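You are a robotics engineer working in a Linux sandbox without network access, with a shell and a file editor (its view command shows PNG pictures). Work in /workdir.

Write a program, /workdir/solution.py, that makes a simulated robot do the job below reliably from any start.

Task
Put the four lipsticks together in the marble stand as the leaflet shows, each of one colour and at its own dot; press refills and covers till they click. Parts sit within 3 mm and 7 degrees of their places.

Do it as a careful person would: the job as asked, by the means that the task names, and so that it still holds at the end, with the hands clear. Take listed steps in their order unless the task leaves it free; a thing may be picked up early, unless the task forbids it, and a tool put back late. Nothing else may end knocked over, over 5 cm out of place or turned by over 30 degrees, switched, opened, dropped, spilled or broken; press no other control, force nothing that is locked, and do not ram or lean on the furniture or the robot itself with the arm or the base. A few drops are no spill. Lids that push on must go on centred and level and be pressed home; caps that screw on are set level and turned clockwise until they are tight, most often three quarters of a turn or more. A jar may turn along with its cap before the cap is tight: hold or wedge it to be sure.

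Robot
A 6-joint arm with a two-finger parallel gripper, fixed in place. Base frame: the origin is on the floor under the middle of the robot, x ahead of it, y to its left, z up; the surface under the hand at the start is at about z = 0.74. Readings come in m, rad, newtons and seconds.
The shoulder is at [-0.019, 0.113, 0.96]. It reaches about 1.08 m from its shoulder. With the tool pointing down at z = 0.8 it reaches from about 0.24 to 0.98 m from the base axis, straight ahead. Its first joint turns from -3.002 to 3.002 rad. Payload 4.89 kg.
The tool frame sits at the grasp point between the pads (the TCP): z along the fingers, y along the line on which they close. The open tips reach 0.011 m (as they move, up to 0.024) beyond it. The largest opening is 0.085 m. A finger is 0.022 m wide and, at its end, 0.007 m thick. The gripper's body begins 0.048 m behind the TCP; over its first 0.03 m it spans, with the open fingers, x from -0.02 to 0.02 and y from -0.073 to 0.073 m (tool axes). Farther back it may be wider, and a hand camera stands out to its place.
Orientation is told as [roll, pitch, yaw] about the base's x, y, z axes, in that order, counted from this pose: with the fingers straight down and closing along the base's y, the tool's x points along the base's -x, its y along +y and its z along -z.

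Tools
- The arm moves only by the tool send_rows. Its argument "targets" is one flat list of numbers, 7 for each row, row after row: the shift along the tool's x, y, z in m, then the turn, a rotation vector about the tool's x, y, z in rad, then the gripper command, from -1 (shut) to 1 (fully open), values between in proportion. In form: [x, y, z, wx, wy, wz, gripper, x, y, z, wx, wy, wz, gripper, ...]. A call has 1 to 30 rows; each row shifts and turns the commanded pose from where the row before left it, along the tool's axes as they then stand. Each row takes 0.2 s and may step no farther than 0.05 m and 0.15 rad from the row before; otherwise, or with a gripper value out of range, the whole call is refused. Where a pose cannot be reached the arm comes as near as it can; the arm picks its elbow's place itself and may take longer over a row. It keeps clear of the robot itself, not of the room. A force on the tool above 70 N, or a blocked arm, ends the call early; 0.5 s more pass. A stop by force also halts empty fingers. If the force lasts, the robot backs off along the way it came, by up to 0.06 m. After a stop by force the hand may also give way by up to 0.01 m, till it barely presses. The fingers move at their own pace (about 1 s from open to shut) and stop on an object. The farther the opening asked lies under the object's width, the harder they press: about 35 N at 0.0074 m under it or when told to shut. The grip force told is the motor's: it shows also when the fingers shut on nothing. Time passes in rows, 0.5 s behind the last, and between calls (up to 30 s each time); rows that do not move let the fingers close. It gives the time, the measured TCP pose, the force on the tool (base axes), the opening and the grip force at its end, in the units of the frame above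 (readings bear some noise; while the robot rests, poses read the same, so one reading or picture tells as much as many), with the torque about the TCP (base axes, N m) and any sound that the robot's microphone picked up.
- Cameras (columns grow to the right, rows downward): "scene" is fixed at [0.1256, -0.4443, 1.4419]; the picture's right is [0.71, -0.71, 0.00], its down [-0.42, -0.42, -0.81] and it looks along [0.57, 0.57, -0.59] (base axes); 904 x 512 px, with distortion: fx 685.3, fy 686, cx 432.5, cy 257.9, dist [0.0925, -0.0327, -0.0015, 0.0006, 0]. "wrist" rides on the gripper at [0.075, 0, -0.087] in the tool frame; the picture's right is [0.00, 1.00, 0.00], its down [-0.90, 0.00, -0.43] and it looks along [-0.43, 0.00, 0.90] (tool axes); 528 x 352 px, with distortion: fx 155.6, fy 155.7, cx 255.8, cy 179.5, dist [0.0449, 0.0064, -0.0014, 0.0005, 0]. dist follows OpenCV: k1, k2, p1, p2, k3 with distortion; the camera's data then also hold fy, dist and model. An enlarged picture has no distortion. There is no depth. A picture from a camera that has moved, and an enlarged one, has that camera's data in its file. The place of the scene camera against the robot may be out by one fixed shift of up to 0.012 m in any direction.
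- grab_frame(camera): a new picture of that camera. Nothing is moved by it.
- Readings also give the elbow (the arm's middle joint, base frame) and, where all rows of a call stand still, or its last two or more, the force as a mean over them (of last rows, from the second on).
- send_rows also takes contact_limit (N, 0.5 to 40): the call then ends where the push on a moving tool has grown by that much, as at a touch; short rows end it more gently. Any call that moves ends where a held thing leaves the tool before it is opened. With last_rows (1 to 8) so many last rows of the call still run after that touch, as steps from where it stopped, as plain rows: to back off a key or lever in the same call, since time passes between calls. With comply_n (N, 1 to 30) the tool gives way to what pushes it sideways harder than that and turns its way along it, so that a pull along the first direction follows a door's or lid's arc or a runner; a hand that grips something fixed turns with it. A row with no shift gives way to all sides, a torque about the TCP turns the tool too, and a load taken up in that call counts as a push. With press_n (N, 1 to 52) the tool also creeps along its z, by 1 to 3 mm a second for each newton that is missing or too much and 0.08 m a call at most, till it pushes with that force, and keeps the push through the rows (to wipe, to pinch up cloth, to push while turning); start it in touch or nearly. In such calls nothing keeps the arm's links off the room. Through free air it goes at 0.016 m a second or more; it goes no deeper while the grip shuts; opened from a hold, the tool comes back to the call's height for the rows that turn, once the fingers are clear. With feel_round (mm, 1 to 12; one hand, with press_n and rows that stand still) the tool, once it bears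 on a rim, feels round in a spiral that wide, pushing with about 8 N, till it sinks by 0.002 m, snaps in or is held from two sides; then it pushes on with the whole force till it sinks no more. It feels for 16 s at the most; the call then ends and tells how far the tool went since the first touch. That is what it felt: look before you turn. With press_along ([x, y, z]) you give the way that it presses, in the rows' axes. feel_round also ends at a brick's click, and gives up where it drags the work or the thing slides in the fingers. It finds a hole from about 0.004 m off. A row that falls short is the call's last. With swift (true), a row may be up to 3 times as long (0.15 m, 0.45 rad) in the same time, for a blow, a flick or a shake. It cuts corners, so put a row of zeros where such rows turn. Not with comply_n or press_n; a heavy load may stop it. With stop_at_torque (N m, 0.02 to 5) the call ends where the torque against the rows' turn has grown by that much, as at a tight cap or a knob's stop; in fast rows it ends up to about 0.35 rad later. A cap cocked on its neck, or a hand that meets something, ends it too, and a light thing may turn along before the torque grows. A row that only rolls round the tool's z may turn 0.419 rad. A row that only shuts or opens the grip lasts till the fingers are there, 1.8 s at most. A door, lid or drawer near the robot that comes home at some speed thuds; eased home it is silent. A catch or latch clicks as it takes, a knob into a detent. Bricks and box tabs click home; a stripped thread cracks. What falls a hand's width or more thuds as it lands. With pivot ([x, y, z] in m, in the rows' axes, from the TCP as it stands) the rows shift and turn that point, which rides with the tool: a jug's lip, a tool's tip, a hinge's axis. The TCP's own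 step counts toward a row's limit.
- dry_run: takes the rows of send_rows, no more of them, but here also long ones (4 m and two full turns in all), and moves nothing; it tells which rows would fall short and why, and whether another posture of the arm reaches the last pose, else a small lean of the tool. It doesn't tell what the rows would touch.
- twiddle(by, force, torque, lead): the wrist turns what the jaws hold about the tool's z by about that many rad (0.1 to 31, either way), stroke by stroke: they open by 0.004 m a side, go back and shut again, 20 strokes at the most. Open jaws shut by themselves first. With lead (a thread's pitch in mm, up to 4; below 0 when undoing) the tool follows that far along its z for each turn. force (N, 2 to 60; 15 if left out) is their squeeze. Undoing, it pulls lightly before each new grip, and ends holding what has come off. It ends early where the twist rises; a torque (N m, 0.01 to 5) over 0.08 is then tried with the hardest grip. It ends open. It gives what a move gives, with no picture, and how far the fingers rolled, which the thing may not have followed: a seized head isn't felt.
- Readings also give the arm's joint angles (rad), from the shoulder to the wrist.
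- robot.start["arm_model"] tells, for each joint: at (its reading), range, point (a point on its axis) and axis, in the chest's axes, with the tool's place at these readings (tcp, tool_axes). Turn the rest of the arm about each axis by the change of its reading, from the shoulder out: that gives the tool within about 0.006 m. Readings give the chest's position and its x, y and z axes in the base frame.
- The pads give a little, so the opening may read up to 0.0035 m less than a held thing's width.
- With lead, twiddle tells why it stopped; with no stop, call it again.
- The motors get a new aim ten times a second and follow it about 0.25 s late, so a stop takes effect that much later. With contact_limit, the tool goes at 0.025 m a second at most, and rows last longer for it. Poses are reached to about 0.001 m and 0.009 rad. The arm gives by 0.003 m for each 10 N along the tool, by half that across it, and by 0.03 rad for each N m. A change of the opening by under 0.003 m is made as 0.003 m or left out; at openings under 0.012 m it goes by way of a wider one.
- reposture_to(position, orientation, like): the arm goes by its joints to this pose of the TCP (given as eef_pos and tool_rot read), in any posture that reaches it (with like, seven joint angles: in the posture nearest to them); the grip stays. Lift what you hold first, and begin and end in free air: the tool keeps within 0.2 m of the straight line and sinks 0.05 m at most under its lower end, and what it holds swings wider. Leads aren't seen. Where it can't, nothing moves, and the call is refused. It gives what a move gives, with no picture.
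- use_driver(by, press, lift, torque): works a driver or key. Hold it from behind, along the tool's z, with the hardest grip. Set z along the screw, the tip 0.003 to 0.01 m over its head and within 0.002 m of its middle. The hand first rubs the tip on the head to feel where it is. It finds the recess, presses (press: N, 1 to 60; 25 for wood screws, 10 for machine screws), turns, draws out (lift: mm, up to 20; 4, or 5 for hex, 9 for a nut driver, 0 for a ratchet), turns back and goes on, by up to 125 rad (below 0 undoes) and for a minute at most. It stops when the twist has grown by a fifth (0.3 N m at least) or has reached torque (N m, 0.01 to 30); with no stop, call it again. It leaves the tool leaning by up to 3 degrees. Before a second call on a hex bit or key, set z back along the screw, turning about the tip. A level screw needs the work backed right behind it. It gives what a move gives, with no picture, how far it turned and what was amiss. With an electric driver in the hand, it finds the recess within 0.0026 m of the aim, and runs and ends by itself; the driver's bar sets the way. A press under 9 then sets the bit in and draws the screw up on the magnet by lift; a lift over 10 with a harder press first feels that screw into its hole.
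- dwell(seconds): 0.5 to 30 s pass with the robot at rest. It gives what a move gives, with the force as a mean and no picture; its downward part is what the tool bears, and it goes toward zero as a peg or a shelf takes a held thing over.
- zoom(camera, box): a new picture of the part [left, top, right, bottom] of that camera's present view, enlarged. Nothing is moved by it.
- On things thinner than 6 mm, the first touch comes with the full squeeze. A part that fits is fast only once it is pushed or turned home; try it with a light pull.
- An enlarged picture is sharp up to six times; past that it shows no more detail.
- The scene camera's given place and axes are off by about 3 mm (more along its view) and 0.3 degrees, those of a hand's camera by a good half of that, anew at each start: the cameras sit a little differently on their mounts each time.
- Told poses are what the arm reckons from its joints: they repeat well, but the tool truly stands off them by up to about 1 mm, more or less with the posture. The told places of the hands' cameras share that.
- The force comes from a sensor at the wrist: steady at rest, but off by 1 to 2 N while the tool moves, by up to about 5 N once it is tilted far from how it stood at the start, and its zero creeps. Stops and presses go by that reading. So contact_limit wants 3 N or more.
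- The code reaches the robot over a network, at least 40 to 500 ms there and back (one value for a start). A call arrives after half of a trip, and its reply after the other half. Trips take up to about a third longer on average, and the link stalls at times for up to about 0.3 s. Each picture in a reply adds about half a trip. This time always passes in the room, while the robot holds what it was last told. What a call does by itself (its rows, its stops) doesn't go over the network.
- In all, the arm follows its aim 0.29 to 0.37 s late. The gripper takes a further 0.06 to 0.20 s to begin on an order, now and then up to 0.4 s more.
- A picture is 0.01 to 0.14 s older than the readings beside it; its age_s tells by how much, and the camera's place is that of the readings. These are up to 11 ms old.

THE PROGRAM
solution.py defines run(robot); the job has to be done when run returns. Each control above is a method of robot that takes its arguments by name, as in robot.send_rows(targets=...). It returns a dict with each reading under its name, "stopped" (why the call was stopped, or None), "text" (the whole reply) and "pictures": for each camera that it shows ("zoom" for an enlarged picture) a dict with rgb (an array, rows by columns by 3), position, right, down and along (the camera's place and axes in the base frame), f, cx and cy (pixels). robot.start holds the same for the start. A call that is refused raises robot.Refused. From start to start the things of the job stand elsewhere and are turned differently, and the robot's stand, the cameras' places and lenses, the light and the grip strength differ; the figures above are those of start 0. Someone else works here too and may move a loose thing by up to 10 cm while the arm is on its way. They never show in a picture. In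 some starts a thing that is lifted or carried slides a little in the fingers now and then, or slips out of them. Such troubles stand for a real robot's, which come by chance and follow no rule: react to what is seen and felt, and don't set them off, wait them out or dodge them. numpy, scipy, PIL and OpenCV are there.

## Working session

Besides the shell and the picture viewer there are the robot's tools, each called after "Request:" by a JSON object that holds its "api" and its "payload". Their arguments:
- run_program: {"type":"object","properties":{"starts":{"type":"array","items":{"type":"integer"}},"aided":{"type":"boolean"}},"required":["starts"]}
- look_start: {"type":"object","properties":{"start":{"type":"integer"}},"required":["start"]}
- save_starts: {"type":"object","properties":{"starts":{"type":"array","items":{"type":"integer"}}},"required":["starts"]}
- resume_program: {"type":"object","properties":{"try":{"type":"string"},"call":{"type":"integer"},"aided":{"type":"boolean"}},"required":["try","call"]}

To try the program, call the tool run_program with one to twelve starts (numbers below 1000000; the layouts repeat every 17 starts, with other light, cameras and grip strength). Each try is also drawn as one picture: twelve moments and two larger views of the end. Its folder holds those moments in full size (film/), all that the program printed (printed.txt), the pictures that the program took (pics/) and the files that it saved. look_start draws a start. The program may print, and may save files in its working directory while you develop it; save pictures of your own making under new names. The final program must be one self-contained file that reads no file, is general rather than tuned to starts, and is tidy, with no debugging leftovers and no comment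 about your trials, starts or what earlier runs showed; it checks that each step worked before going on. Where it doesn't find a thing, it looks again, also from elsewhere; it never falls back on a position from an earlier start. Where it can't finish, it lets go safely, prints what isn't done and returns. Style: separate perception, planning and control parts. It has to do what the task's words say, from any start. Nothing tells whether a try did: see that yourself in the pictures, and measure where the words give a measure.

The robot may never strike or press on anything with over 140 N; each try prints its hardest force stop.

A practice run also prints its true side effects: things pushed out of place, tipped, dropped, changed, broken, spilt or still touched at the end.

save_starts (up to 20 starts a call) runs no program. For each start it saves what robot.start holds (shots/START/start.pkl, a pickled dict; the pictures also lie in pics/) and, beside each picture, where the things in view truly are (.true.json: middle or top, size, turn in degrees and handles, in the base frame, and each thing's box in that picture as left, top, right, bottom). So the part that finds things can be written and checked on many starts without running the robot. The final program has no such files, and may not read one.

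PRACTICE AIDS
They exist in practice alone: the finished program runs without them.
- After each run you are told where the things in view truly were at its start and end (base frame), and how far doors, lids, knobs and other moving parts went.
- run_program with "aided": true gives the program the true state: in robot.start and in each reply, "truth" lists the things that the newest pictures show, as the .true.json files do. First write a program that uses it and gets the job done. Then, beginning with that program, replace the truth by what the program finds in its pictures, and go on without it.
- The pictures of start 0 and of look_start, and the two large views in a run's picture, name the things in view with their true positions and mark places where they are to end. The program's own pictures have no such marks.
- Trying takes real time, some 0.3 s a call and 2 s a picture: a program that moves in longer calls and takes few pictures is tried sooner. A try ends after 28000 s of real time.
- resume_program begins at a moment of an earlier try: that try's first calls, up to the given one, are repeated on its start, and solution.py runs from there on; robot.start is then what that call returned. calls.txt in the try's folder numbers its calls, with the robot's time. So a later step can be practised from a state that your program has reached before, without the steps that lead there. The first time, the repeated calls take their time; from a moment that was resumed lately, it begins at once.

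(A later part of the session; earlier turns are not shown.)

Request:
{"api": "run_program", "payload": {"starts": [1,3,8], "aided": true}}

```text
start 1: the program ran to its end; ended at 1030 s after 766 calls; force stops 0; side effects: none; picture: runs/019_start1/film.png
truly, at the start (base frame, m): lipstick case middle [0.589, 0.395, 0.766], turned 129.0 degrees; lipstick case middle [0.574, 0.705, 0.758], turned 130.0 degrees; lipstick case middle [0.566, 0.242, 0.75], turned 88.0 degrees; lipstick case middle [0.63, 0.571, 0.769], turned -90.0 degrees; lipstick refill middle [0.678, 0.753, 0.749], turned -90.0 degrees; lipstick cover middle [0.772, 0.022, 0.757], turned -31.0 degrees; lipstick refill middle [0.79, 0.526, 0.748], turned -18.0 degrees; lipstick cover middle [0.711, 0.038, 0.758], turned -170.0 degrees; lipstick refill middle [0.792, 0.579, 0.749], turned 108.0 degrees; lipstick cover middle [0.624, -0.014, 0.759], turned 93.0 degrees; lipstick refill middle [0.798, 0.341, 0.748], turned 62.0 degrees; lipstick cover middle [0.778, 0.076, 0.75], turned -91.0 degrees; lipstick stand middle [0.672, 0.315, 0.761], turned -90.0 degrees; lipstick work board middle [0.675, 0.315, 0.75], turned -90.0 degrees
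truly, at the end (base frame, m): lipstick case middle [0.68, 0.387, 0.776], turned 121.0 degrees; lipstick case middle [0.68, 0.339, 0.776], turned 109.0 degrees; lipstick case middle [0.68, 0.291, 0.776], turned -107.0 degrees; lipstick case middle [0.68, 0.242, 0.776], turned 172.0 degrees; lipstick cover middle [0.773, 0.022, 0.756], turned -32.0 degrees; lipstick cover middle [0.68, 0.339, 0.818], turned -103.0 degrees; lipstick cover middle [0.68, 0.291, 0.818], turned 111.0 degrees; lipstick cover middle [0.68, 0.242, 0.818], turned -154.0 degrees; lipstick stand middle [0.671, 0.315, 0.761], turned -90.0 degrees; lipstick work board middle [0.675, 0.315, 0.75], turned -90.0 degrees; lipstick leaflet middle [0.93, 0.315, 0.873], turned -90.0 degrees
.2, -0.1] 0.2deg [0.9, -1.1, -1.4]
[690 913] shut 0.0209 35.10 [0.7, -1.0, -1.3]
[694 919] held d[0.8, -0.3, -0.7] 0.3deg 0.99 0.0209 true[1.0, 0.2, 0.6] 0
[695 919] stand d[-0.4, -0.4, 0.3] 0.0deg 0.98
[697 923] over d[0.4, 0.2, -0.4] 0.2deg true[1.4, 0.0, 0.4] 0
[698 928] slide 1.07 [0.0, 0.1] [-0.5, 0.7, 1.2]
[699 929] push -0.50 [-1.6, -0.2, 7.4] False
[700 930] push -0.60 [-1.4, 0.0, 9.5] False
[701 932] push -0.90 [-1.5, -0.1, 13.4] False
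[702 933]    ! ['heard: snap']
[702 933] push -1.90 [-1.2, -0.6, 14.0] True
[710 942] inspect d[-0.0, -0.2, 0.0] 0.0deg 0.99
[710 942] height case-red 0.00 0.48
[710 942] height cover-pink 0.00 0.84
[710 942] height cover-orange 0.00 0.97
[710 942] height refill-purple 0.0010 0.46
[710 942] == cover-purple 1
[716 950] checked cover-purple 0.92 0.92 0.89
[716 950] look cover-purple d[-1.6, -1.1, 0.0] 0.6deg true[0.8, -0.3, 0.9] 0
[720 957] checked cover-purple 0.81 0.84 0.95
[720 957] look cover-purple d[-0.0, 0.1, 0.0] 0.2deg true[0.9, -0.2, 0.9] 0
[720 957] grasp False 3.0(a90B r13 g5.0 d3.0 h23 w21)
[723 963] down d[-0.5, -0.0, 0.1] 0.1deg [0.8, 0.7, 0.3]
[724 964] shut 0.0203 36.50 [0.6, 0.3, 0.4]
[728 970] held d[0.1, 0.7, -0.5] 1.0deg 0.99 0.0203 true[1.0, 1.2, -0.6] 1
[730 975] laid d[0.3, -0.1, -0.4] 0.1deg [0.5, -0.1, 1.0]
[732 978] == cover-purple 2
[738 984] checked cover-purple 0.95 0.91 0.96
[738 984] look cover-purple d[-0.6, -0.2, 0.3] 0.2deg true[1.4, 1.3, -0.1] 0
[742 993] checked cover-purple 0.84 0.94 0.79
[742 993] look cover-purple d[-0.0, -0.0, 0.0] 0.0deg true[1.4, 1.2, -0.1] 0
[742 993] grasp True 1.8(a45A r-1 g5.0 d9.1 h32 w21)
[745 999] down d[0.3, -0.6, -0.2] 0.1deg [0.7, 1.3, -0.6]
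[746 1000] shut 0.0209 35.60 [0.9, 1.0, -0.5]
[750 1008] held d[1.0, -0.0, 0.4] 1.6deg 0.99 0.0209 true[0.8, -0.2, 0.0] 1
[751 1008] stand d[-0.6, -0.1, 0.0] 0.0deg 0.98
[753 1012] over d[0.2, -0.8, 0.1] 0.1deg true[1.2, 0.0, 0.5] -2
[754 1016] slide 1.27 [0.1, -0.3] [0.9, -0.6, 3.9]
[755 1017] push -0.50 [-0.2, -0.6, 9.8] False
[756 1019] push -0.60 [-0.4, 0.0, 12.6] False
[757 1020] push -0.80 [-0.9, 0.0, 14.6] False
[758 1021]    ! ['heard: snap']
[758 1021] push -1.60 [-0.6, -0.1, 14.8] True
[766 1030] inspect d[0.1, 0.2, 0.0] 0.0deg 0.98
[766 1030] height case-red 0.00 0.37
[766 1030] height cover-pink 0.00 0.88
[766 1030] height cover-orange 0.00 0.94
[766 1030] height cover-purple 0.00 0.95
Not done: the red refill is not in its place.
Not done: the red cover is not in its place.
[766 1030] END cpu 85.94

start 3: the program ran to its end; ended at 1051 s after 607 calls; force stops 0; side effects: none; picture: runs/019_start3/film.png
truly, at the start (base frame, m): lipstick case middle [0.654, 0.424, 0.766], turned 127.0 degrees; lipstick case middle [0.596, 0.639, 0.758], turned 116.0 degrees; lipstick case middle [0.828, 0.698, 0.758], turned 102.0 degrees; lipstick case middle [0.68, 0.621, 0.769], turned -90.0 degrees; lipstick refill middle [0.613, 0.467, 0.75], turned -131.0 degrees; lipstick cover middle [0.66, 0.151, 0.759], turned 43.0 degrees; lipstick refill middle [0.792, 0.47, 0.757], turned 130.0 degrees; lipstick cover middle [0.678, 0.107, 0.759], turned 134.0 degrees; lipstick refill middle [0.742, 0.712, 0.756], turned -84.0 degrees; lipstick cover middle [0.804, 0.125, 0.758], turned 113.0 degrees; lipstick refill middle [0.836, 0.373, 0.75], turned 33.0 degrees; lipstick cover middle [0.734, 0.017, 0.758], turned 90.0 degrees
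truly, at the end (base frame, m): lipstick case middle [0.73, 0.437, 0.776], turned 104.0 degrees; lipstick case middle [0.731, 0.39, 0.776], turned 63.0 degrees; lipstick case middle [0.73, 0.342, 0.776], turned 25.0 degrees; lipstick case middle [0.73, 0.294, 0.776], turned 7.0 degrees; lipstick refill middle [0.594, 0.448, 0.749], turned 43.0 degrees; lipstick cover middle [0.66, 0.151, 0.759], turned 43.0 degrees; lipstick cover middle [0.731, 0.39, 0.818], turned 122.0 degrees; lipstick cover middle [0.73, 0.342, 0.818], turned 152.0 degrees; lipstick cover middle [0.73, 0.294, 0.818], turned 135.0 degrees; lipstick stand middle [0.722, 0.365, 0.761], turned -90.0 degrees; lipstick work board middle [0.725, 0.365, 0.75], turned -90.0 degrees; lipstick leaflet middle [0.98, 0.382, 0.873], turned -89.0 degrees
924] height case-red 0.00 0.36
[538 924] height cover-pink 0.00 0.92
[538 924] height refill-orange 0.00 0.40
[538 924] height refill-purple 0.0020 0.45
[538 924] == cover-orange 1
[544 932] checked cover-orange 0.83 0.88 0.97
[544 932] look cover-orange d[0.4, 0.5, 0.0] 0.2deg true[-0.3, 0.5, -0.9] 0
[548 940] checked cover-orange 0.89 0.84 0.94
[548 940] look cover-orange d[0.0, 0.0, 0.0] 0.0deg true[-0.3, 0.5, -0.9] 0
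[548 940] grasp True 2.3(a60A r4 g5.0 d9.1 h35 w21)
[551 947] down d[0.6, -0.7, -0.1] 0.3deg [0.2, -0.5, -0.1]
[552 949] shut 0.0209 32.30 [0.5, -0.4, 0.4]
[556 956] held d[-0.2, -0.0, -0.7] 0.3deg 0.97 0.0209 true[-0.3, 0.2, -1.3] 0
[557 956] stand d[0.2, -0.1, -0.0] 0.0deg 0.99
[559 963] over d[-0.4, 0.2, -0.3] 0.5deg true[1.3, -0.6, -0.7] -1
[560 967] slide 1.56 [-0.3, 0.1] [0.2, -0.4, 2.8]
[561 969] push -0.40 [0.5, -0.3, 11.2] False
[562 971] push -0.50 [0.3, -0.1, 13.2] False
[563 972] push -0.80 [0.6, 0.2, 15.2] False
[564 974]    ! ['heard: snap']
[564 974] push -1.60 [0.7, -0.5, 15.4] True
[572 986] inspect d[0.1, -0.0, 0.0] 0.0deg 0.98
[572 986] height case-red 0.00 0.40
[572 986] height cover-pink 0.0010 0.86
[572 986] height cover-orange 0.00 0.79
[572 986] height refill-purple 0.00 0.46
[572 986] == cover-purple 1
[578 994] checked cover-purple 0.85 0.98 0.89
[578 994] look cover-purple d[0.2, 1.2, 0.0] 2.0deg true[-0.9, 0.4, -1.9] 0
[582 1000] checked cover-purple 0.81 0.99 0.88
[582 1000] look cover-purple d[-0.2, -0.0, 0.0] 0.1deg true[-1.0, 0.4, -1.9] 0
[582 1000] grasp True 2.4(a60A r13 g5.0 d9.1 h41 w21)
[585 1009] down d[0.0, -0.8, -0.6] 0.3deg [0.6, -1.4, 0.3]
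[586 1010] shut 0.0211 32.10 [0.7, 1.7, 5.3]
[590 1018] held d[-0.3, -0.6, -1.0] 0.4deg 0.98 0.0209 true[-0.1, -0.7, -1.6] -0
[591 1018] stand d[0.2, 0.0, -0.2] 0.0deg 0.98
[593 1024] over d[0.3, 0.4, -0.1] 0.2deg true[0.9, -0.5, -1.6] -1
[594 1029] slide 1.73 [0.5, 0.2] [0.0, -0.1, 1.2]
[595 1030] push -0.50 [-0.4, -0.1, 8.1] False
[596 1032] push -0.70 [-0.1, -0.1, 10.8] False
[597 1034] push -0.80 [-0.2, -0.4, 12.2] False
[598 1035] push -1.00 [0.0, -0.2, 14.1] False
[599 1037]    ! ['heard: snap']
[599 1037] push -1.90 [0.0, -0.2, 15.3] True
[607 1049] inspect d[-0.2, 0.2, 0.0] 0.0deg 0.99
[607 1049] height case-red 0.00 0.34
[607 1049] height cover-pink 0.00 0.90
[607 1049] height cover-orange 0.00 0.67
[607 1049] height cover-purple 0.00 0.91
Not done: the red refill is not in its place.
Not done: the red cover is not in its place.
[607 1049] END cpu 82.54

start 8: the program ran to its end; ended at 898 s after 548 calls; force stops 0; side effects: none; picture: runs/019_start8/film.png
truly, at the start (base frame, m): lipstick case middle [0.546, 0.505, 0.766], turned -153.0 degrees; lipstick case middle [0.571, 0.692, 0.758], turned 25.0 degrees; lipstick case middle [0.729, 0.621, 0.758], turned -17.0 degrees; lipstick case middle [0.558, 0.297, 0.766], turned 62.0 degrees; lipstick refill middle [0.65, 0.674, 0.748], turned 89.0 degrees; lipstick cover middle [0.559, -0.088, 0.751], turned 59.0 degrees; lipstick refill middle [0.759, 0.421, 0.748], turned 172.0 degrees; lipstick cover middle [0.455, 0.097, 0.751], turned -145.0 degrees; lipstick refill middle [0.544, 0.553, 0.756], turned -169.0 degrees; lipstick cover middle [0.559, 0.385, 0.759], turned 39.0 degrees; lipstick refill middle [0.692, 0.262, 0.756], turned 118.0 degrees; lipstick cover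 middle [0.674, 0.089, 0.759], turned 88.0 degrees
truly, at the end (base frame, m): lipstick case middle [0.63, 0.388, 0.776], turned -132.0 degrees; lipstick case middle [0.63, 0.34, 0.776], turned 47.0 degrees; lipstick case middle [0.631, 0.292, 0.776], turned -10.0 degrees; lipstick case middle [0.631, 0.243, 0.776], turned 67.0 degrees; lipstick cover middle [0.63, 0.388, 0.818], turned 79.0 degrees; lipstick cover middle [0.63, 0.34, 0.818], turned 77.0 degrees; lipstick cover middle [0.631, 0.292, 0.818], turned -102.0 degrees; lipstick cover middle [0.631, 0.243, 0.818], turned 133.0 degrees; lipstick stand middle [0.622, 0.315, 0.761], turned -90.0 degrees; lipstick work board middle [0.625, 0.315, 0.75], turned -90.0 degrees; lipstick leaflet middle [0.867, 0.297, 0.873], turned -90.0 degrees
52] grasp True 1.7(a45A r0 g5.0 d9.1 h32 w21)
[471 758] down d[0.2, 0.0, -0.5] 0.3deg [0.9, -1.0, -2.1]
[472 760] shut 0.0208 45.00 [1.6, 0.3, -1.8]
orange cover: no clear way
[474 766] == cover-orange 2
[478 777] held d[0.3, 2.3, -0.1] 0.9deg 0.97 0.0208 true[-0.7, 1.2, -1.7] -1
[480 782] laid d[0.5, 0.2, 1.1] 0.2deg [-0.3, -1.0, 1.9]
[488 795] checked cover-orange 0.98 0.96 0.95
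[488 795] look cover-orange d[-0.9, -0.6, -1.0] 0.1deg true[-0.2, 0.1, -1.1] 0
[492 805] checked cover-orange 0.86 0.97 0.97
[492 805] look cover-orange d[-0.1, -0.0, 0.0] 0.0deg true[-0.3, 0.1, -1.1] 0
[492 805] grasp True 3.6(a30A r-4 g5.0 d5.0 h14 w21)
[495 811] down d[0.1, 0.3, -0.4] 0.2deg [-0.5, -1.0, 2.5]
[496 813] shut 0.0205 44.90 [-0.7, -1.2, 2.5]
[500 820] held d[-1.3, 0.2, -0.8] 0.1deg 0.96 0.0205 true[0.0, 0.5, -2.0] -1
[501 820] stand d[0.0, -0.1, 0.3] 0.0deg 0.99
[503 825] over d[0.3, 0.2, -0.2] 0.3deg true[0.3, -0.1, -1.5] 0
[504 830] slide 1.05 [0.3, -0.0] [-0.4, -0.8, 2.9]
[505 831] push -0.30 [-1.5, -0.6, 9.1] False
[506 832] push -0.30 [-1.2, -0.7, 11.3] False
[507 834] push -0.40 [-1.1, -0.4, 13.1] False
[508 835]    ! ['heard: snap']
[508 835] push -1.40 [-1.9, -1.0, 15.7] True
[516 845] inspect d[0.1, 0.0, 0.0] 0.0deg 0.98
[516 845] height cover-red 0.00 0.82
[516 845] height cover-pink 0.00 0.78
[516 845] height cover-orange 0.00 0.92
[516 845] height refill-purple 0.0010 0.47
[516 845] == cover-purple 1
[522 852] checked cover-purple 0.83 0.99 0.86
[522 852] look cover-purple d[0.9, 1.2, 0.0] 1.8deg true[-0.1, 0.4, -2.1] 0
[526 859] checked cover-purple 0.64 0.98 0.87
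[526 859] checked cover-purple 0.64 0.98 0.87
[526 859] look cover-purple d[-0.1, -0.0, 0.0] 0.1deg true[-0.2, 0.4, -2.1] 0
[526 859] grasp True 2.2(a60A r2 g5.0 d9.1 h35 w21)
[529 866] down d[0.6, 0.2, -0.1] 0.3deg [-1.3, -0.7, 4.8]
[530 867] shut 0.0208 45.10 [-1.8, -3.9, 6.0]
[534 874] held d[0.2, 0.4, -0.4] 0.2deg 0.95 0.0208 true[0.6, 0.5, -1.1] 0
[535 874] stand d[0.5, 0.1, 0.7] 0.0deg 0.99
[537 879] over d[-0.2, 0.5, 0.0] 0.2deg true[1.1, 0.5, -0.8] 0
[538 884] slide 0.73 [0.4, -0.1] [0.5, -0.2, 3.9]
[539 885] push -0.30 [-0.2, -0.4, 10.5] False
[540 886] push -0.40 [-0.3, 0.0, 13.1] False
[541 888]    ! ['heard: snap']
[541 888] push -1.30 [0.6, 0.2, 15.4] True
[548 898] inspect d[0.2, 0.2, 0.0] 0.0deg 0.98
[548 898] height cover-red 0.00 0.80
[548 898] height cover-pink 0.00 0.82
[548 898] height cover-orange 0.00 0.91
[548 898] height cover-purple 0.00 0.98
[548 898] END cpu 71.26
```

```bash
cd /workdir && ls && ls runs | tail -20 && wc -l src/*.py exp/*.py && cat mk.sh
```

```text
__pycache__
dev.py
exp
mk.sh
my
pics
py
runs
sheet.py
shots
solution.py
src
start0
009_start10
009_start11
009_start12
009_start13
009_start14
009_start15
009_start16
009_start9
010_start9
011_start15
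012_start9
013_start9
014_start9
015_start9
016_start9
017_start9
018_start9
019_start1
019_start3
019_start8
   151 src/00_head.py
   266 src/10_models.py
   231 src/20_views.py
   301 src/30_parts.py
   153 src/40_arm.py
   216 src/50_grasp.py
   100 src/60_hand.py
   368 src/70_task.py
    83 exp/core0.py
    23 exp/e1.py
    22 exp/e2.py
    52 exp/e3.py
    41 exp/e4.py
    61 exp/e5.py
    11 exp/e6.py
    11 exp/e7.py
     5 exp/raw.py
  1375 exp/sol012.py
    43 exp/util.py
  3513 total
#!/bin/bash
cd /workdir; cat src/*.py exp/util.py $@ > solution.py; python3 -m pyflakes solution.py 2>/dev/null || python3 -m py_compile solution.py
```

```bash
cd /workdir && cat src/00_head.py src/10_models.py src/20_views.py
```

```text
"""Put four lipsticks together in the marble stand: cases, then refills, then covers.

Sections: geometry, models, perception, planning, control, task.
Lengths are in metres.  A pose is a 4 x 4 matrix in the base frame.  A part's own
frame has its origin at the end that goes down in the stand and its z pointing up.
"""
import itertools
from dataclasses import dataclass, field

import cv2
import numpy as np
from scipy.ndimage import gaussian_filter1d
from scipy.spatial.transform import Rotation

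# ======================================================================== geometry

MM = 1e-3
DEG = np.pi / 180
X_AXIS, Y_AXIS, UP = np.eye(3)
TOOL_DOWN = np.diag([-1.0, 1.0, -1.0])


def norm(v):
    return np.linalg.norm(v, axis=-1)


def dot(a, b):
    return np.sum(a * b, axis=-1)


def unit(v):
    v = np.asarray(v, float)
    return v / np.maximum(norm(v), 1e-12)[..., None]


def turn(vector):
    """Rotation matrix of a rotation vector."""
    return Rotation.from_rotvec(vector).as_matrix()


def turn_vector(rotation):
    return Rotation.from_matrix(rotation).as_rotvec()


def angle_between(a, b):
    return np.arccos(np.clip(dot(unit(a), unit(b)), -1, 1))


def turn_onto(a, b):
    """The smallest rotation that takes direction a to direction b."""
    axis = np.cross(a, b)
    if norm(axis) < 1e-9:
        axis = np.cross(a, [0.6, 0.48, 0.64])
    return turn(unit(axis) * angle_between(a, b))


def heading(angle):
    return np.stack([np.cos(angle), np.sin(angle), np.zeros_like(angle)], axis=-1)


def frame(rotation=np.eye(3), position=(0, 0, 0)):
    rotation, position = np.asarray(rotation), np.asarray(position)
    pose = np.zeros(np.broadcast_shapes(rotation.shape[:-2], position.shape[:-1]) + (4, 4))
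    pose[..., :3, :3], pose[..., :3, 3], pose[..., 3, 3] = rotation, position, 1
    return pose


def axis_frame(axis, position, towards=(0.6, 0.48, 0.64)):
    """A pose with its z along the axis and its x as near as can be to `towards`."""
    z = unit(axis)
    y = unit(np.cross(z, towards))
    return frame(np.stack([np.cross(y, z), y, z], axis=-1), position)


def invert(pose):
    back = np.swapaxes(pose[..., :3, :3], -1, -2)
    return frame(back, -(back @ pose[..., :3, 3:])[..., 0])


def apply(pose, points):
    return np.asarray(points) @ pose[:3, :3].T + pose[:3, 3]


def apply_each(poses, points):
    """Every pose applied to every point: (poses, points, 3)."""
    return points @ np.swapaxes(poses[:, :3, :3], 1, 2) + poses[:, None, :3, 3]


def shifted(pose, shift):
    return frame(pose[..., :3, :3], pose[..., :3, 3] + shift)


def twisted(pose, twist):
    """The pose after a small shift and turn along its own axes."""
    return pose @ frame(turn(twist[3:]), twist[:3])


def grid(*axes):
    return np.array(list(itertools.product(*axes)), float)


class Box:
    """A box between two corners, given in the axes of a pose."""

    def __init__(self, pose, low, high):
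        low, high = np.asarray(low, float), np.asarray(high, float)
        self.pose = pose @ frame(position=(low + high) / 2)
        self.half = (high - low) / 2

    def distance(self, points):
        out = np.abs((points - self.pose[:3, 3]) @ self.pose[:3, :3]) - self.half
        return norm(np.maximum(out, 0)) + np.minimum(out.max(axis=-1), 0)

    def corners(self):
        return apply(self.pose, grid(*[(-h, h) for h in self.half]))

    def entry(self, origin, rays):
        """How far each ray from the origin goes before it meets the box."""
        start, rays = apply(invert(self.pose), origin), rays @ self.pose[:3, :3] + 1e-9
        first, second = (-self.half - start) / rays, (self.half - start) / rays
        near, far = np.minimum(first, second).max(axis=-1), np.maximum(first, second).min(axis=-1)
        return np.where((near < far) & (near > 0), near, np.inf)


class Cylinder:
    """A cylinder round the z axis of a pose."""

    def __init__(self, pose, low, high, radius):
        self.pose = pose @ frame(position=UP * (low + high) / 2)
        self.half, self.radius = (high - low) / 2, radius

    def distance(self, points):
        local = (points - self.pose[:3, 3]) @ self.pose[:3, :3]
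        side, end = norm(local[..., :2]) - self.radius, np.abs(local[..., 2]) - self.half
        return np.hypot(np.maximum(side, 0), np.maximum(end, 0)) + np.minimum(np.maximum(side, end), 0)

    def corners(self):
        rim = self.radius * heading(np.arange(0, 360, 15) * DEG)
        return apply(self.pose, np.vstack([rim - UP * self.half, rim + UP * self.half]))


def distance_to(solids, points):
    """Signed distance from each point to the nearest solid."""
    nearest = np.full(points.shape[:-1], 1.0)
    for solid in solids:
        np.minimum(nearest, solid.distance(points), out=nearest)
    return nearest


def solids_near(solids, point, reach):
    return [solid for solid in solids if solid.distance(point) < reach]


# ========================================================================== models
# Shapes only.  Where things are is measured in every run.

def circle_outline(centre, radius, count=32):
    """Points and tangents of a level circle."""
    angles = np.linspace(0, 2 * np.pi, count, endpoint=False)
    return centre + radius * heading(angles), heading(angles + np.pi / 2)


def line_outline(start, end, count=12):
    start, end = np.asarray(start, float), np.asarray(end, float)
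    return np.linspace(start, end, count + 2)[1:-1], np.tile(unit(end - start), (count, 1))


def polygon_outline(corners, count=12):
    return joined(line_outline(a, b, count) for a, b in zip(corners, np.roll(corners, -1, axis=0)))


def top_outline(block):
    (x0, y0, _), (x1, y1, z) = block
    return polygon_outline(np.array([(x0, y0, z), (x1, y0, z), (x1, y1, z), (x0, y1, z)]))


def joined(outlines):
    return tuple(np.vstack(column) for column in zip(*outlines))


# The board's frame: origin on the table under its middle, x towards the leaflet.
BOARD = np.array([(-90, -350, 0), (90, 350, 8)]) * MM
WIDE_TRAY = np.array([(-67, 123, 0), (67, 335, 19.8)]) * MM
NARROW_TRAY = np.array([(-22, -335, 0), (22, -123, 19.8)]) * MM
TRAY_HOLES = [(np.array([x, side * (148 + 54 * k), 19.8]) * MM, radius * MM)
              for x, side, radius in ((-45, 1, 11.5), (45, 1, 7.3), (0, -1, 11.5)) for k in range(4)]
TRAY_HOLE_FLOOR = 11 * MM
BOARD_OUTLINE = joined([top_outline(WIDE_TRAY), top_outline(NARROW_TRAY)]
                       + [circle_outline(*hole) for hole in TRAY_HOLES])
DESK = np.array([(-430, -655, -40), (360, 660, 0)]) * MM      # walls rise at its +x and -y edges
DESK_HEIGHT = 0.74

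STAND = np.array([(-36, -97, 8), (30, 97, 34)]) * MM
STAND_HOLES = np.array([(6, y, 34) for y in (-72, -24, 24, 72)]) * MM
STAND_HOLE_DEPTH = 16 * MM
STAND_DOTS = np.array([(-21, y, 34) for y in (-72, -24, 24, 72)]) * MM
STAND_OUTLINE = joined([top_outline(STAND)] + [circle_outline(c, 11 * MM) for c in STAND_HOLES]
                       + [circle_outline(c, 7.2 * MM) for c in STAND_DOTS])

COLOURS = ("red", "pink", "orange", "purple")
PAINT, GOLD, BLACK = range(3)


class Shape:
    """A turned part.  Its profile runs from the middle of the lower end to that of the upper one,
    as rows of height, radius and the material that follows."""

    def __init__(self, profile, bodies, rims, creases, grip):
        profile = np.array(profile, float)
        self.corners, self.materials = profile[:, :2] * MM, profile[:-1, 2].astype(int)
        self.bodies = np.array(bodies) * MM
        self.length, self.radius = self.bodies[:, 1:].max(axis=0)
        rise, flare = unit(np.diff(self.corners, axis=0)).T
        self.normals = np.column_stack([rise, -flare])
        self.rims, self.creases, self.grip = rims, creases, np.array(grip) * MM
        broad = np.nonzero(norm(np.diff(self.corners, axis=0)) > 1.9 * MM)[0]
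        self.skin = [np.concatenate(column) for column in zip(*map(self.band_samples, broad))]

    def band_samples(self, band):
        """Points, normals scaled by area, and materials on the part of a band that can face along x."""
        first, last = self.corners[band:band + 2]
        outward, upward = self.normals[band]
        rings = int(np.ceil(norm(last - first) / (4.5 * MM)))
        angles = np.arcsin(np.linspace(-0.8, 0.8, 5)) if abs(upward) < 0.3 else np.arange(0, 360, 45) * DEG
        shares = 0.4 / np.cos(angles) if abs(upward) < 0.3 else np.full(8, 45 * DEG)
        heights, radii = (first + (last - first) * (np.arange(rings)[:, None] + 0.5) / rings).T[..., None, None]
        areas = radii * shares[:, None] * norm(last - first) / rings
        points, normals = radii * heading(angles) + heights * UP, areas * (outward * heading(angles) + upward * UP)
        return points.reshape(-1, 3), normals.reshape(-1, 3), np.full(rings * len(angles), self.materials[band])

    def outline(self, eye):
        """Points and tangents of the edges that show from a place in the part's frame."""
        bearing, lines = np.arctan2(eye[1], eye[0]), []
        for (low, radius), (high, other) in zip(self.corners, self.corners[1:]):
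            if radius == other and high - low > 8 * MM and norm(eye[:2]) > 2 * radius:
                for side in (1, -1):
                    foot = radius * heading(bearing + side * np.arccos(radius / norm(eye[:2])))
                    lines.append(line_outline(foot + UP * low, foot + UP * high, int((high - low) / (1.5 * MM))))
        for corner in self.rims + self.creases:
            height, radius = self.corners[corner]
            points, tangents = circle_outline(UP * height, radius, 40)
            sight = unit(eye - points)
            facing = np.column_stack([dot(sight[:, :2], points[:, :2]) / radius, sight[:, 2]])
            facing = facing @ self.normals[corner - 1:corner + 1].T
            shown = (facing.max(axis=1) > 0.1) & ((corner in self.creases) | (facing.min(axis=1) < 0))
            lines.append((points[shown], tangents[shown]))
        points, tangents = joined(lines)
        sights = points[:, None] + unit(eye - points)[:, None] * np.arange(2, 50, 2)[:, None] * MM
        girth = np.interp(sights[..., 2], *self.corners.T, left=0, right=0)
        shown = (norm(sights[..., :2]) > girth - 0.3 * MM).all(axis=1)
        return points[shown], tangents[shown]


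SHAPES = {
    "case": Shape([(0, 0, PAINT), (0, 9.3, PAINT), (1.2, 10.5, PAINT), (32.25, 10.5, GOLD), (35.7, 10.5, GOLD),
                   (36, 10.2, GOLD), (36, 7, PAINT), (36, 0, 0)],
                  bodies=[(0, 36, 10.5)], rims=(1, 2, 4, 5), creases=(3,), grip=(1, 36)),
    "refill": Shape([(0, 0, BLACK), (0, 5.2, BLACK), (1.4, 6.5, BLACK), (18, 6.5, GOLD), (18, 8.5, GOLD), (40.4, 8.5, GOLD),
                     (42, 7, GOLD), (42, 6, PAINT), (51, 6, PAINT), (60, 0, 0)],
                    bodies=[(0, 18, 6.5), (18, 42, 8.5), (42, 60, 6)], rims=(1, 2, 4, 5, 6), creases=(), grip=(18, 40.5)),
    "cover": Shape([(0, 0, PAINT), (0, 10.25, PAINT), (0.45, 10.6, GOLD), (3.05, 10.6, PAINT), (3.15, 10.5, PAINT),
                    (47, 10.5, PAINT), (48, 9.5, PAINT), (48, 0, 0)],
                   bodies=[(0, 48, 10.5)], rims=(1, 5, 6), creases=(2, 3), grip=(0, 47)),
}
KINDS = list(SHAPES)
# The height of a part's lower end over the stand's top when it is home; how far above that it meets
# the rim that guides it; and how far above that it is clear of all that takes it.
HOME = {"case": -STAND_HOLE_DEPTH, "refill": 18 * MM - STAND_HOLE_DEPTH, "cover": 36 * MM - STAND_HOLE_DEPTH}
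RIM = {"case": STAND_HOLE_DEPTH, "refill": 18 * MM, "cover": 24 * MM}
CLEAR = {"case": STAND_HOLE_DEPTH, "refill": 18 * MM, "cover": 42 * MM}


@dataclass
class Part:
    kind: str
    colour: str
    pose: np.ndarray

    @property
    def key(self):
        return self.kind, self.colour

    @property
    def shape(self):
        return SHAPES[self.kind]

    @property
    def axis(self):
        return self.pose[:3, 2]

    @property
    def middle(self):
        return self.pose[:3, 3] + self.axis * self.shape.length / 2

    def at(self, pose):
        return Part(self.kind, self.colour, pose)

    def spine(self, count=7):
        return apply(self.pose, np.linspace(0.1, 0.9, count)[:, None] * UP * self.shape.length)

    def solids(self):
        return [Cylinder(self.pose, *body) for body in self.shape.bodies]

    def corners(self):
        return np.vstack([solid.corners() for solid in self.solids()])

    def box(self, margin):
        reach = self.shape.radius + margin
        return Box(self.pose, (-reach, -reach, -margin), (reach, reach, self.shape.length + margin))


# The arm: link lengths and joint ranges, from the shoulder out.
UPPER_ARM, FOREARM, WRIST_OFFSET, WRIST_LINK, HAND_LENGTH = 0.425, 0.392, 0.134, 0.100, 0.242
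JOINT_LOW = np.array([-2.9, -1.5, 0.22, -0.9, 0.45, -2.93])
JOINT_HIGH = np.array([2.9, 1.9, 2.7, 4.5, 2.7, 2.93])
FULL_OPENING = 85 * MM
PAD_HALF_WIDTH, PAD_THICKNESS, PAD_LENGTH = 11 * MM, 7 * MM, 37.5 * MM


def tip_reach(opening):
    """How far the finger tips stand beyond the TCP; they swing forward as they close."""
    sideways = 37.5 * MM - (FULL_OPENING - opening) / 2
    return np.sqrt((57 * MM) ** 2 - sideways ** 2) - 32.5 * MM


def finger_blocks(opening):
    """Corner pairs, in the tool frame, of the boxes that make up both fingers."""
    inner, tip = opening / 2, tip_reach(opening)
    blocks = np.array([[(-11, 0, -37.5), (11, 7, 0)],
                       [(-7.5, 7, -40), (7.5, 14, -6.5)],
                       [(-14, 2, -50), (14, 15, -38)],
                       [(-14, 15, -60), (14, 34, -44)]]) * MM + (0, inner, tip)
    mirrored = blocks * (1, -1, 1)
    mirrored[:, :, 1] = mirrored[:, ::-1, 1]
    return np.vstack([blocks, mirrored])


def hand_boxes(tool, opening):
    """The fingers and the palm, a little enlarged, as they block the hand camera's view."""
    palm = np.array([(-19, -74, -99), (19, 74, -39)]) * MM
    return [Box(tool, low - MM, high + MM) for low, high in (*finger_blocks(opening), palm)]


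def hand_balls(opening):
    """Centres and radii, in the tool frame, of balls that cover the hand behind the fingers."""
    knuckle = np.array([0, opening / 2 + 26 * MM, tip_reach(opening) - 52 * MM])
    elbow = np.array([0, 60 * MM + opening / 15, -70 * MM - opening / 6])
    links = np.linspace(knuckle, elbow, 5)[1:]
    balls = [(*centre * (1, side, 1), 15 * MM) for centre in links for side in (1, -1)]
    palm = [(0, y, z, 21) for y in (-24, 0, 24) for z in (-52, -72, -90)]
    barrel = [(x, y, z, 22) for x, y in ((20, 0), (-20, 0), (0, 20), (0, -20)) for z in (-118, -140)]
    flange = [(0, 0, z, 42) for z in (-165, -200, -240, -265)]
    camera = [(x, y, z, 14) for x, z in ((74, -99), (86, -94), (88, -108), (58, -112)) for y in (-7, 7)]
    side_box = [(-45, y, z, 14) for y in (-8, 8) for z in (-93, -112)]
    balls = np.vstack([balls, np.array(palm + barrel + flange + camera + side_box) * MM])
    return balls[:, :3], balls[:, 3]


def surface_points(low, high, step):
    """Points spread over the faces of a box."""
< truncated 23 characters >(np.ceil((high - low) / step).astype(int) + 1, 2)
    points = grid(*[np.linspace(a, b, n) for a, b, n in zip(low, high, counts)])
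    return points[(np.isclose(points, low) | np.isclose(points, high)).any(axis=1)]


# The leaflet leans back from the middle of its lower edge; the basket stands round its middle.
LEAFLET_SHEET = frame(turn(Y_AXIS * 30 * DEG), UP * 3 * MM)
LEAFLET = np.array([(-0.5, -211, -6), (60, 211, 300)]) * MM
LEAFLET_OUTLINE = polygon_outline(apply(LEAFLET_SHEET, np.array(
    [(0, -210, 3), (0, 210, 3), (0, 210, 297), (0, -210, 297)]) * MM), 24)
BASKET = np.array([(-158, -99.5, 0), (158, 99.5, 81)]) * MM
BASKET_LOAD = np.array([(-140, -75, 0), (140, 105, 140)]) * MM
BASKET_OUTLINE = joined(line_outline(np.array(start) * MM, np.array(end) * MM, 24) for start, end in (
    ((-120, -100, 80), (120, -100, 80)), ((-120, -96.5, 0), (120, -96.5, 0)),
    ((-158, -70, 80), (-158, 60, 80)), ((158, -70, 80), (158, 60, 80))))


@dataclass
class Room:
    """What is known of the work place."""
    board: np.ndarray
    stand: np.ndarray
    leaflet: np.ndarray
    basket: np.ndarray
    parts: dict = field(default_factory=dict)

    @classmethod
    def around(cls, board):
        """A first guess, to start looking from: the leaflet behind the board and the basket beyond its end."""
        return cls(board, board.copy(), board @ frame(position=X_AXIS * 0.15), board @ frame(position=Y_AXIS * 0.55))

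    def furniture(self):
        (x0, y0, _), (x1, y1, _) = DESK
        walls = [((x1, y0, 0), (x1 + 1, y1 + 1, 2)), ((x0 - 1, y0 - 1, 0), (x1, y0, 2))]
        desks = [((x0, y0, -0.5), (x1, y1 + 1, 0)), ((-0.15, y1, 0), (x1, y1 + 1, 0.16))]
        return ([Box(self.board, *block) for block in walls + desks + [BOARD, WIDE_TRAY, NARROW_TRAY]]
                + [Box(self.stand, *STAND)] + self.bystanders())

    def bystanders(self):
        return [Box(self.leaflet @ LEAFLET_SHEET, *LEAFLET), Box(self.basket, *BASKET), Box(self.basket, *BASKET_LOAD)]

    def floor(self, points):
        """Height of the level top under each point."""
        height = np.full(points.shape[:-1], self.board[2, 3])
        for pose, (low, high) in ((self.board, BOARD), (self.board, WIDE_TRAY), (self.board, NARROW_TRAY), (self.stand, STAND)):
            local = apply(invert(pose), points)[..., :2]
            height[np.all((local > low[:2]) & (local < high[:2]), axis=-1)] = pose[2, 3] + high[2]
        return height

    def holes(self):
        """Middles of the floors of the holes in the trays and in the stand."""
        trays = np.array([centre * (1, 1, 0) + UP * TRAY_HOLE_FLOOR for centre, _ in TRAY_HOLES])
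        return np.vstack([apply(self.board, trays), apply(self.stand, STAND_HOLES - UP * STAND_HOLE_DEPTH)])

    def solids(self, without=None):
        return self.furniture() + [solid for part in self.parts.values() if without is None or part.key != without.key
                                   for solid in part.solids()]


# ====================================================================== perception

def camera_pose(picture):
    axes = np.column_stack([picture["right"], picture["down"], picture["along"]])
    return frame(Rotation.from_matrix(axes).as_matrix(), picture["position"])


def mosaic(tiles):
    """One picture out of enlarged pictures that were taken from the same place."""
    if len(tiles) == 1:
        return tiles[0]
    focal = min(tile["f"] for tile in tiles)
    lows = [-np.array([tile["cx"], tile["cy"]]) * focal / tile["f"] for tile in tiles]
    highs = [low + np.array(tile["rgb"].shape[1::-1]) * focal / tile["f"] for low, tile in zip(lows, tiles)]
    origin = np.floor(np.min(lows, axis=0))
    size = tuple(int(n) for n in np.max(highs, axis=0) - origin)
    total, cover = np.zeros(size[::-1] + (3,), np.float32), np.zeros(size[::-1], np.float32)
    for tile, low in zip(tiles, lows):
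        scale = focal / tile["f"]
        warp = np.column_stack([np.eye(2) * scale, low - origin + (scale - 1) / 2])
        inside = cv2.warpAffine(np.pad(np.ones(np.subtract(tile["rgb"].shape[:2], 4), np.float32), 2), warp, size)
        rgb = cv2.warpAffine(np.float32(tile["rgb"]), warp, size, flags=cv2.INTER_CUBIC)
        shared = (inside > 0.99) & (cover > 0.99)
        if shared.sum() > 200:
            rgb *= np.median((total[shared] / cover[shared, None] + 1) / (rgb[shared] + 1))
        total += inside[..., None] * rgb
        cover += inside
    return dict(tiles[0], rgb=np.clip(total / np.maximum(cover, 1e-3)[..., None], 0, 255), covered=cover > 0.5,
                f=focal, cx=-origin[0], cy=-origin[1])


class View:
    """One picture, with the camera pose that it was taken from."""

    def __init__(self, picture, mount=np.eye(4)):
        self.rgb = np.asarray(picture["rgb"], np.float32)
        self.told = camera_pose(picture)
        self.pose = self.told @ mount
        self.focal = picture["f"]
        self.centre = np.array([picture["cx"], picture["cy"]]) - 0.5
        self.radial = picture.get("dist", (0, 0))[:2]
        self.size = np.array(self.rgb.shape[1::-1])
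        self.free = np.float32(picture.get("covered", np.ones(self.rgb.shape[:2])))

    def project(self, points):
        """Pixels of the points; those behind the camera land far outside."""
        local = (points - self.pose[:3, 3]) @ self.pose[:3, :3]
        flat = local[..., :2] / np.maximum(local[..., 2:], 1e-3)
        if self.radial[0]:
            spread = np.minimum(dot(flat, flat), 4)[..., None]
            flat = flat * (1 + self.radial[0] * spread + self.radial[1] * spread ** 2 * (spread < 2))
        return np.clip(self.focal * flat + self.centre, -1e4, 1e4)

    def hide(self, solids):
        """Mark the outlines of near things as blocking the view."""
        for solid in solids:
            cv2.fillConvexPoly(self.free, cv2.convexHull(self.project(solid.corners()).astype(np.int32)), 0)
        return self

    def sample(self, image, pixels, method=cv2.INTER_LINEAR):
        """Values of an image at the pixels (rows, columns, 2); zero outside it."""
        return cv2.remap(image, pixels.astype(np.float32), None, method)

    def sees(self, points):
        pixels = self.project(points).reshape(-1, 1, 2)
        inside = np.all((pixels > 4) & (pixels < self.size - 5), axis=-1)
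        return (inside & (self.sample(self.free, pixels) > 0.99)).reshape(points.shape[:-1])

    def find_edges(self, points, tangents, reach):
        """Look across each outline point for the picture's edge, at most `reach` away.

        Returns the direction across the outline, how far along it the edge lies,
        and a weight that is zero where there is no edge.
        """
        rays = points - self.pose[:3, 3]
        across = unit(np.cross(rays, tangents))
        pixels = self.project(points)
        along = unit(self.project(points + 0.1 * MM * tangents) - pixels)
        normal = along[:, ::-1] * (1, -1)
        scale = dot(self.project(points + 0.1 * MM * across) - pixels, normal) / (0.1 * MM)
        normal, scale = normal * np.sign(scale)[:, None], np.maximum(np.abs(scale), 1)
        span = np.clip(reach * scale, 1.5, 40)[:, None]
        steps = np.arange(-np.ceil(span.max()) - 3, np.ceil(span.max()) + 3.1, 0.5)
        lines = pixels[:, None] + steps[:, None] * normal[:, None]
        profile = sum(self.sample(self.rgb, lines + side * along[:, None], cv2.INTER_CUBIC)
                      for side in (-1.5, 0, 1.5)) / 3
        slope = norm(gaussian_filter1d(profile, 1.4, axis=1, order=1))
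        peak = (slope >= np.roll(slope, 1, axis=1)) & (slope > np.roll(slope, -1, axis=1))
        merit = slope * peak * (np.abs(steps) <= span) * np.exp(-(steps / span) ** 2)
        best, row = np.clip(merit.argmax(axis=1), 1, len(steps) - 2), np.arange(len(points))
        before, top, after = (slope[row, best + k] for k in (-1, 0, 1))
        found = steps[best] + np.clip(0.25 * (before - after) / np.minimum(before - 2 * top + after, -1e-6), -0.5, 0.5)
        weight = np.clip((top - 1.5) / 5, 0, 1) * (merit.max(axis=1) > 0)
        return across, found / scale, weight, 1 / scale


def outline_in_sight(view, pose, outline, blockers):
    points, tangents = apply(pose, outline[0]), outline[1] @ pose[:3, :3].T
    keep = view.sees(points)
    if len(blockers):
        sight = unit(view.pose[:3, 3] - points)[:, None] * (np.arange(1.5, 70, 3) * MM)[:, None]
        keep &= distance_to(blockers, points[:, None] + sight).min(axis=1) > -0.3 * MM
    return points[keep], tangents[keep]


def edge_equations(view, pose, outline, reach, blockers=()):
    """Linear equations for a twist of a body (6) and of the camera's mount (6)."""
    points, tangents = outline_in_sight(view, pose, outline, blockers)
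    if not len(points):
        return np.zeros((0, 12)), np.zeros(0), np.zeros(0), np.zeros(0)
    across, miss, weight, pixel = view.find_edges(points, tangents, reach)

    def lever(origin):
        axes = origin[:3, :3]
        return np.hstack([across @ axes, np.cross(points - origin[:3, 3], across) @ axes])

    return np.hstack([lever(pose), -lever(view.pose)]), miss, weight, pixel


def solve_edges(equations, reach, spread, drift):
    """Robust least squares with a prior; returns the step and the share of edges that fit."""
    rows, miss, weight, pixel = (np.concatenate(column) for column in zip(*equations))
    noise, prior = 0.1 * MM + 0.5 * pixel, 1 / np.square(spread)
    step = np.zeros(len(spread))
    rows = rows[:, :len(spread)]
    for softness in (1, 0.5, 0.3, 0.2, 0.2):
        trust = weight / noise ** 2 / (1 + ((miss - rows @ step) / np.maximum(softness * reach, noise / 2)) ** 2)
        step = np.linalg.solve(rows.T @ (rows * trust[:, None]) + np.diag(prior),
                               rows.T @ (trust * miss) - prior * drift)
    fitting = (np.abs(miss - rows @ step) < 0.15 * MM + pixel) & (weight > 0.2)
    return step, fitting.sum() / max(len(miss), 20)


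def fit_outline(views, pose, outline_for, reaches, spread, blockers=()):
    """Move a body until its outline lies on the pictures' edges; returns the pose and the fit's share."""
    drift, share = np.zeros(6), 0.0
    for reach in np.array(reaches) * MM:
        equations = [edge_equations(view, pose, outline_for(apply(invert(pose), view.pose[:3, 3])), reach, blockers)
                     for view in views]
        step, share = solve_edges(equations, reach, spread, drift)
        pose, drift = twisted(pose, step), drift + step
    return pose, share


def table_spread(shift, yaw, lift=0.01 * MM, lean=1e-5):
    """Prior for a thing that rests on a level top."""
    return np.array([shift, shift, lift, lean, lean, yaw])


def search_outline(views, pose, outline, offsets):
    """Fit a thing that stands on the desk from several starting places and keep the best fit."""
    spread = table_spread(0.03, 0.05)
    starts = [fit_outline(views, pose @ frame(position=offset), lambda eye: outline, (18, 10, 4), spread)
              for offset in offsets]
    return fit_outline(views, max(starts, key=lambda fit: fit[1])[0], lambda eye: outline, (4, 2, 2), spread)


def calibrate(views, board, stand):
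    """Fit the board, the stand and the error of the hand camera's mount together."""
    mount, drift = np.eye(4), np.zeros(18)
    spread = np.concatenate([table_spread(0.02, 0.05, 0.01, 3e-4), [3 * MM] * 3 + [0.006] * 3,
                             table_spread(0.02, 0.05)])
    share = 0.0
    for reach in np.array([8, 6, 4, 3, 2, 1.5, 1, 1]) * MM:
        equations = []
        for view in views:
            rows, *rest = edge_equations(view, board, BOARD_OUTLINE, reach)
            equations.append((np.hstack([rows, 0 * rows[:, :6]]), *rest))
            rows, *rest = edge_equations(view, stand, STAND_OUTLINE, reach)
            shared = rows[:, :6] * (0, 0, 1, 0, 0, 0)
            equations.append((np.hstack([shared, rows[:, 6:], rows[:, :6]]), *rest))
        step, share = solve_edges(equations, reach, spread, drift)
        drift += step
        board, mount, stand = twisted(board, step[:6]), twisted(mount, step[6:12]), twisted(stand, step[12:])
        stand[2, 3] = board[2, 3]
        for view in views:
            view.pose = view.told @ mount
    return board, stand, mount, share


def top_down(view, pose, xs, ys):
    """The picture redrawn on the x-y plane of a pose, with a mask of what it covers."""
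    points = apply(pose, grid(xs, ys, [0])).reshape(len(xs), len(ys), 3)
    pixels = view.project(points)
    return view.sample(view.rgb, pixels), view.sample(view.free, pixels) > 0.99


def match_pattern(view, around, blocks, half_size, search, angles, cell):
    """Find a level pattern of (block, brightness, woodiness) near a pose; returns the pose and the match."""
    def cells(half):
        return np.arange(-round(half / cell), round(half / cell) + 1) * cell

    xs, ys = np.meshgrid(cells(half_size[0]), cells(half_size[1]), indexing="ij")
    pattern = np.zeros((2,) + xs.shape, np.float32)
    for (low, high), *look in blocks:
        pattern[:, (xs >= low[0]) & (xs <= high[0]) & (ys >= low[1]) & (ys <= high[1])] = np.array(look)[:, None]
    best = (around, -1.0)
    for angle in angles:
        pose = twisted(around, [0, 0, 0, 0, 0, angle])
        xs, ys = cells(half_size[0] + search), cells(half_size[1] + search)
        rgb, covered = top_down(view, shifted(pose, UP * 18 * MM), xs, ys)
        if covered.sum() < 100:
            continue
        looks = np.log(rgb.mean(axis=2) + 10), np.clip(np.log((rgb[..., 0] + 10) / (rgb[..., 2] + 10)), -0.3, 1)
        match = sum(cv2.matchTemplate(np.where(covered, look, look[covered].mean()) + 1e-3 * np.float32(xs)[:, None],
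                                      wanted, cv2.TM_CCOEFF_NORMED) for look, wanted in zip(looks, pattern)) / 2
        _, score, _, (column, row) = cv2.minMaxLoc(match)
        if score > best[1]:
            offset = (np.array([row, column]) - (np.array(match.shape) - 1) / 2) * cell
            best = (twisted(pose, [*offset, 0, 0, 0, 0]), score)
    return best


def find_board(view, around, search, angles, cell):
    """The dark board with its white trays, on the wooden desk."""
    blocks = [(DESK, 0.8, 1), (BOARD, 0, 0), (WIDE_TRAY, 1, 0.4), (NARROW_TRAY, 1, 0.4), (STAND, 0.8, 0.4)]
    return match_pattern(view, around, blocks, (0.13, 0.39), search, angles, cell)


def find_stand(view, around, search, angles):
    """The bright stand with its dark holes, on the dark board."""
    holes = [((centre - 9 * MM, centre + 9 * MM), 0.4, 0.4) for centre in STAND_HOLES]
    blocks = [(BOARD, 0, 0), (STAND, 0.8, 0.4)] + holes
    pose, match = match_pattern(view, shifted(around, UP * 16 * MM), blocks, (0.05, 0.11), search, angles, 2 * MM)
    return shifted(pose, -UP * 16 * MM), match


def trace_stand(view, stand, blockers):
    return fit_outline([view], stand, lambda eye: STAND_OUTLINE, (4, 2, 1.2, 0.8), table_spread(3 * MM, 0.03), blockers)
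```

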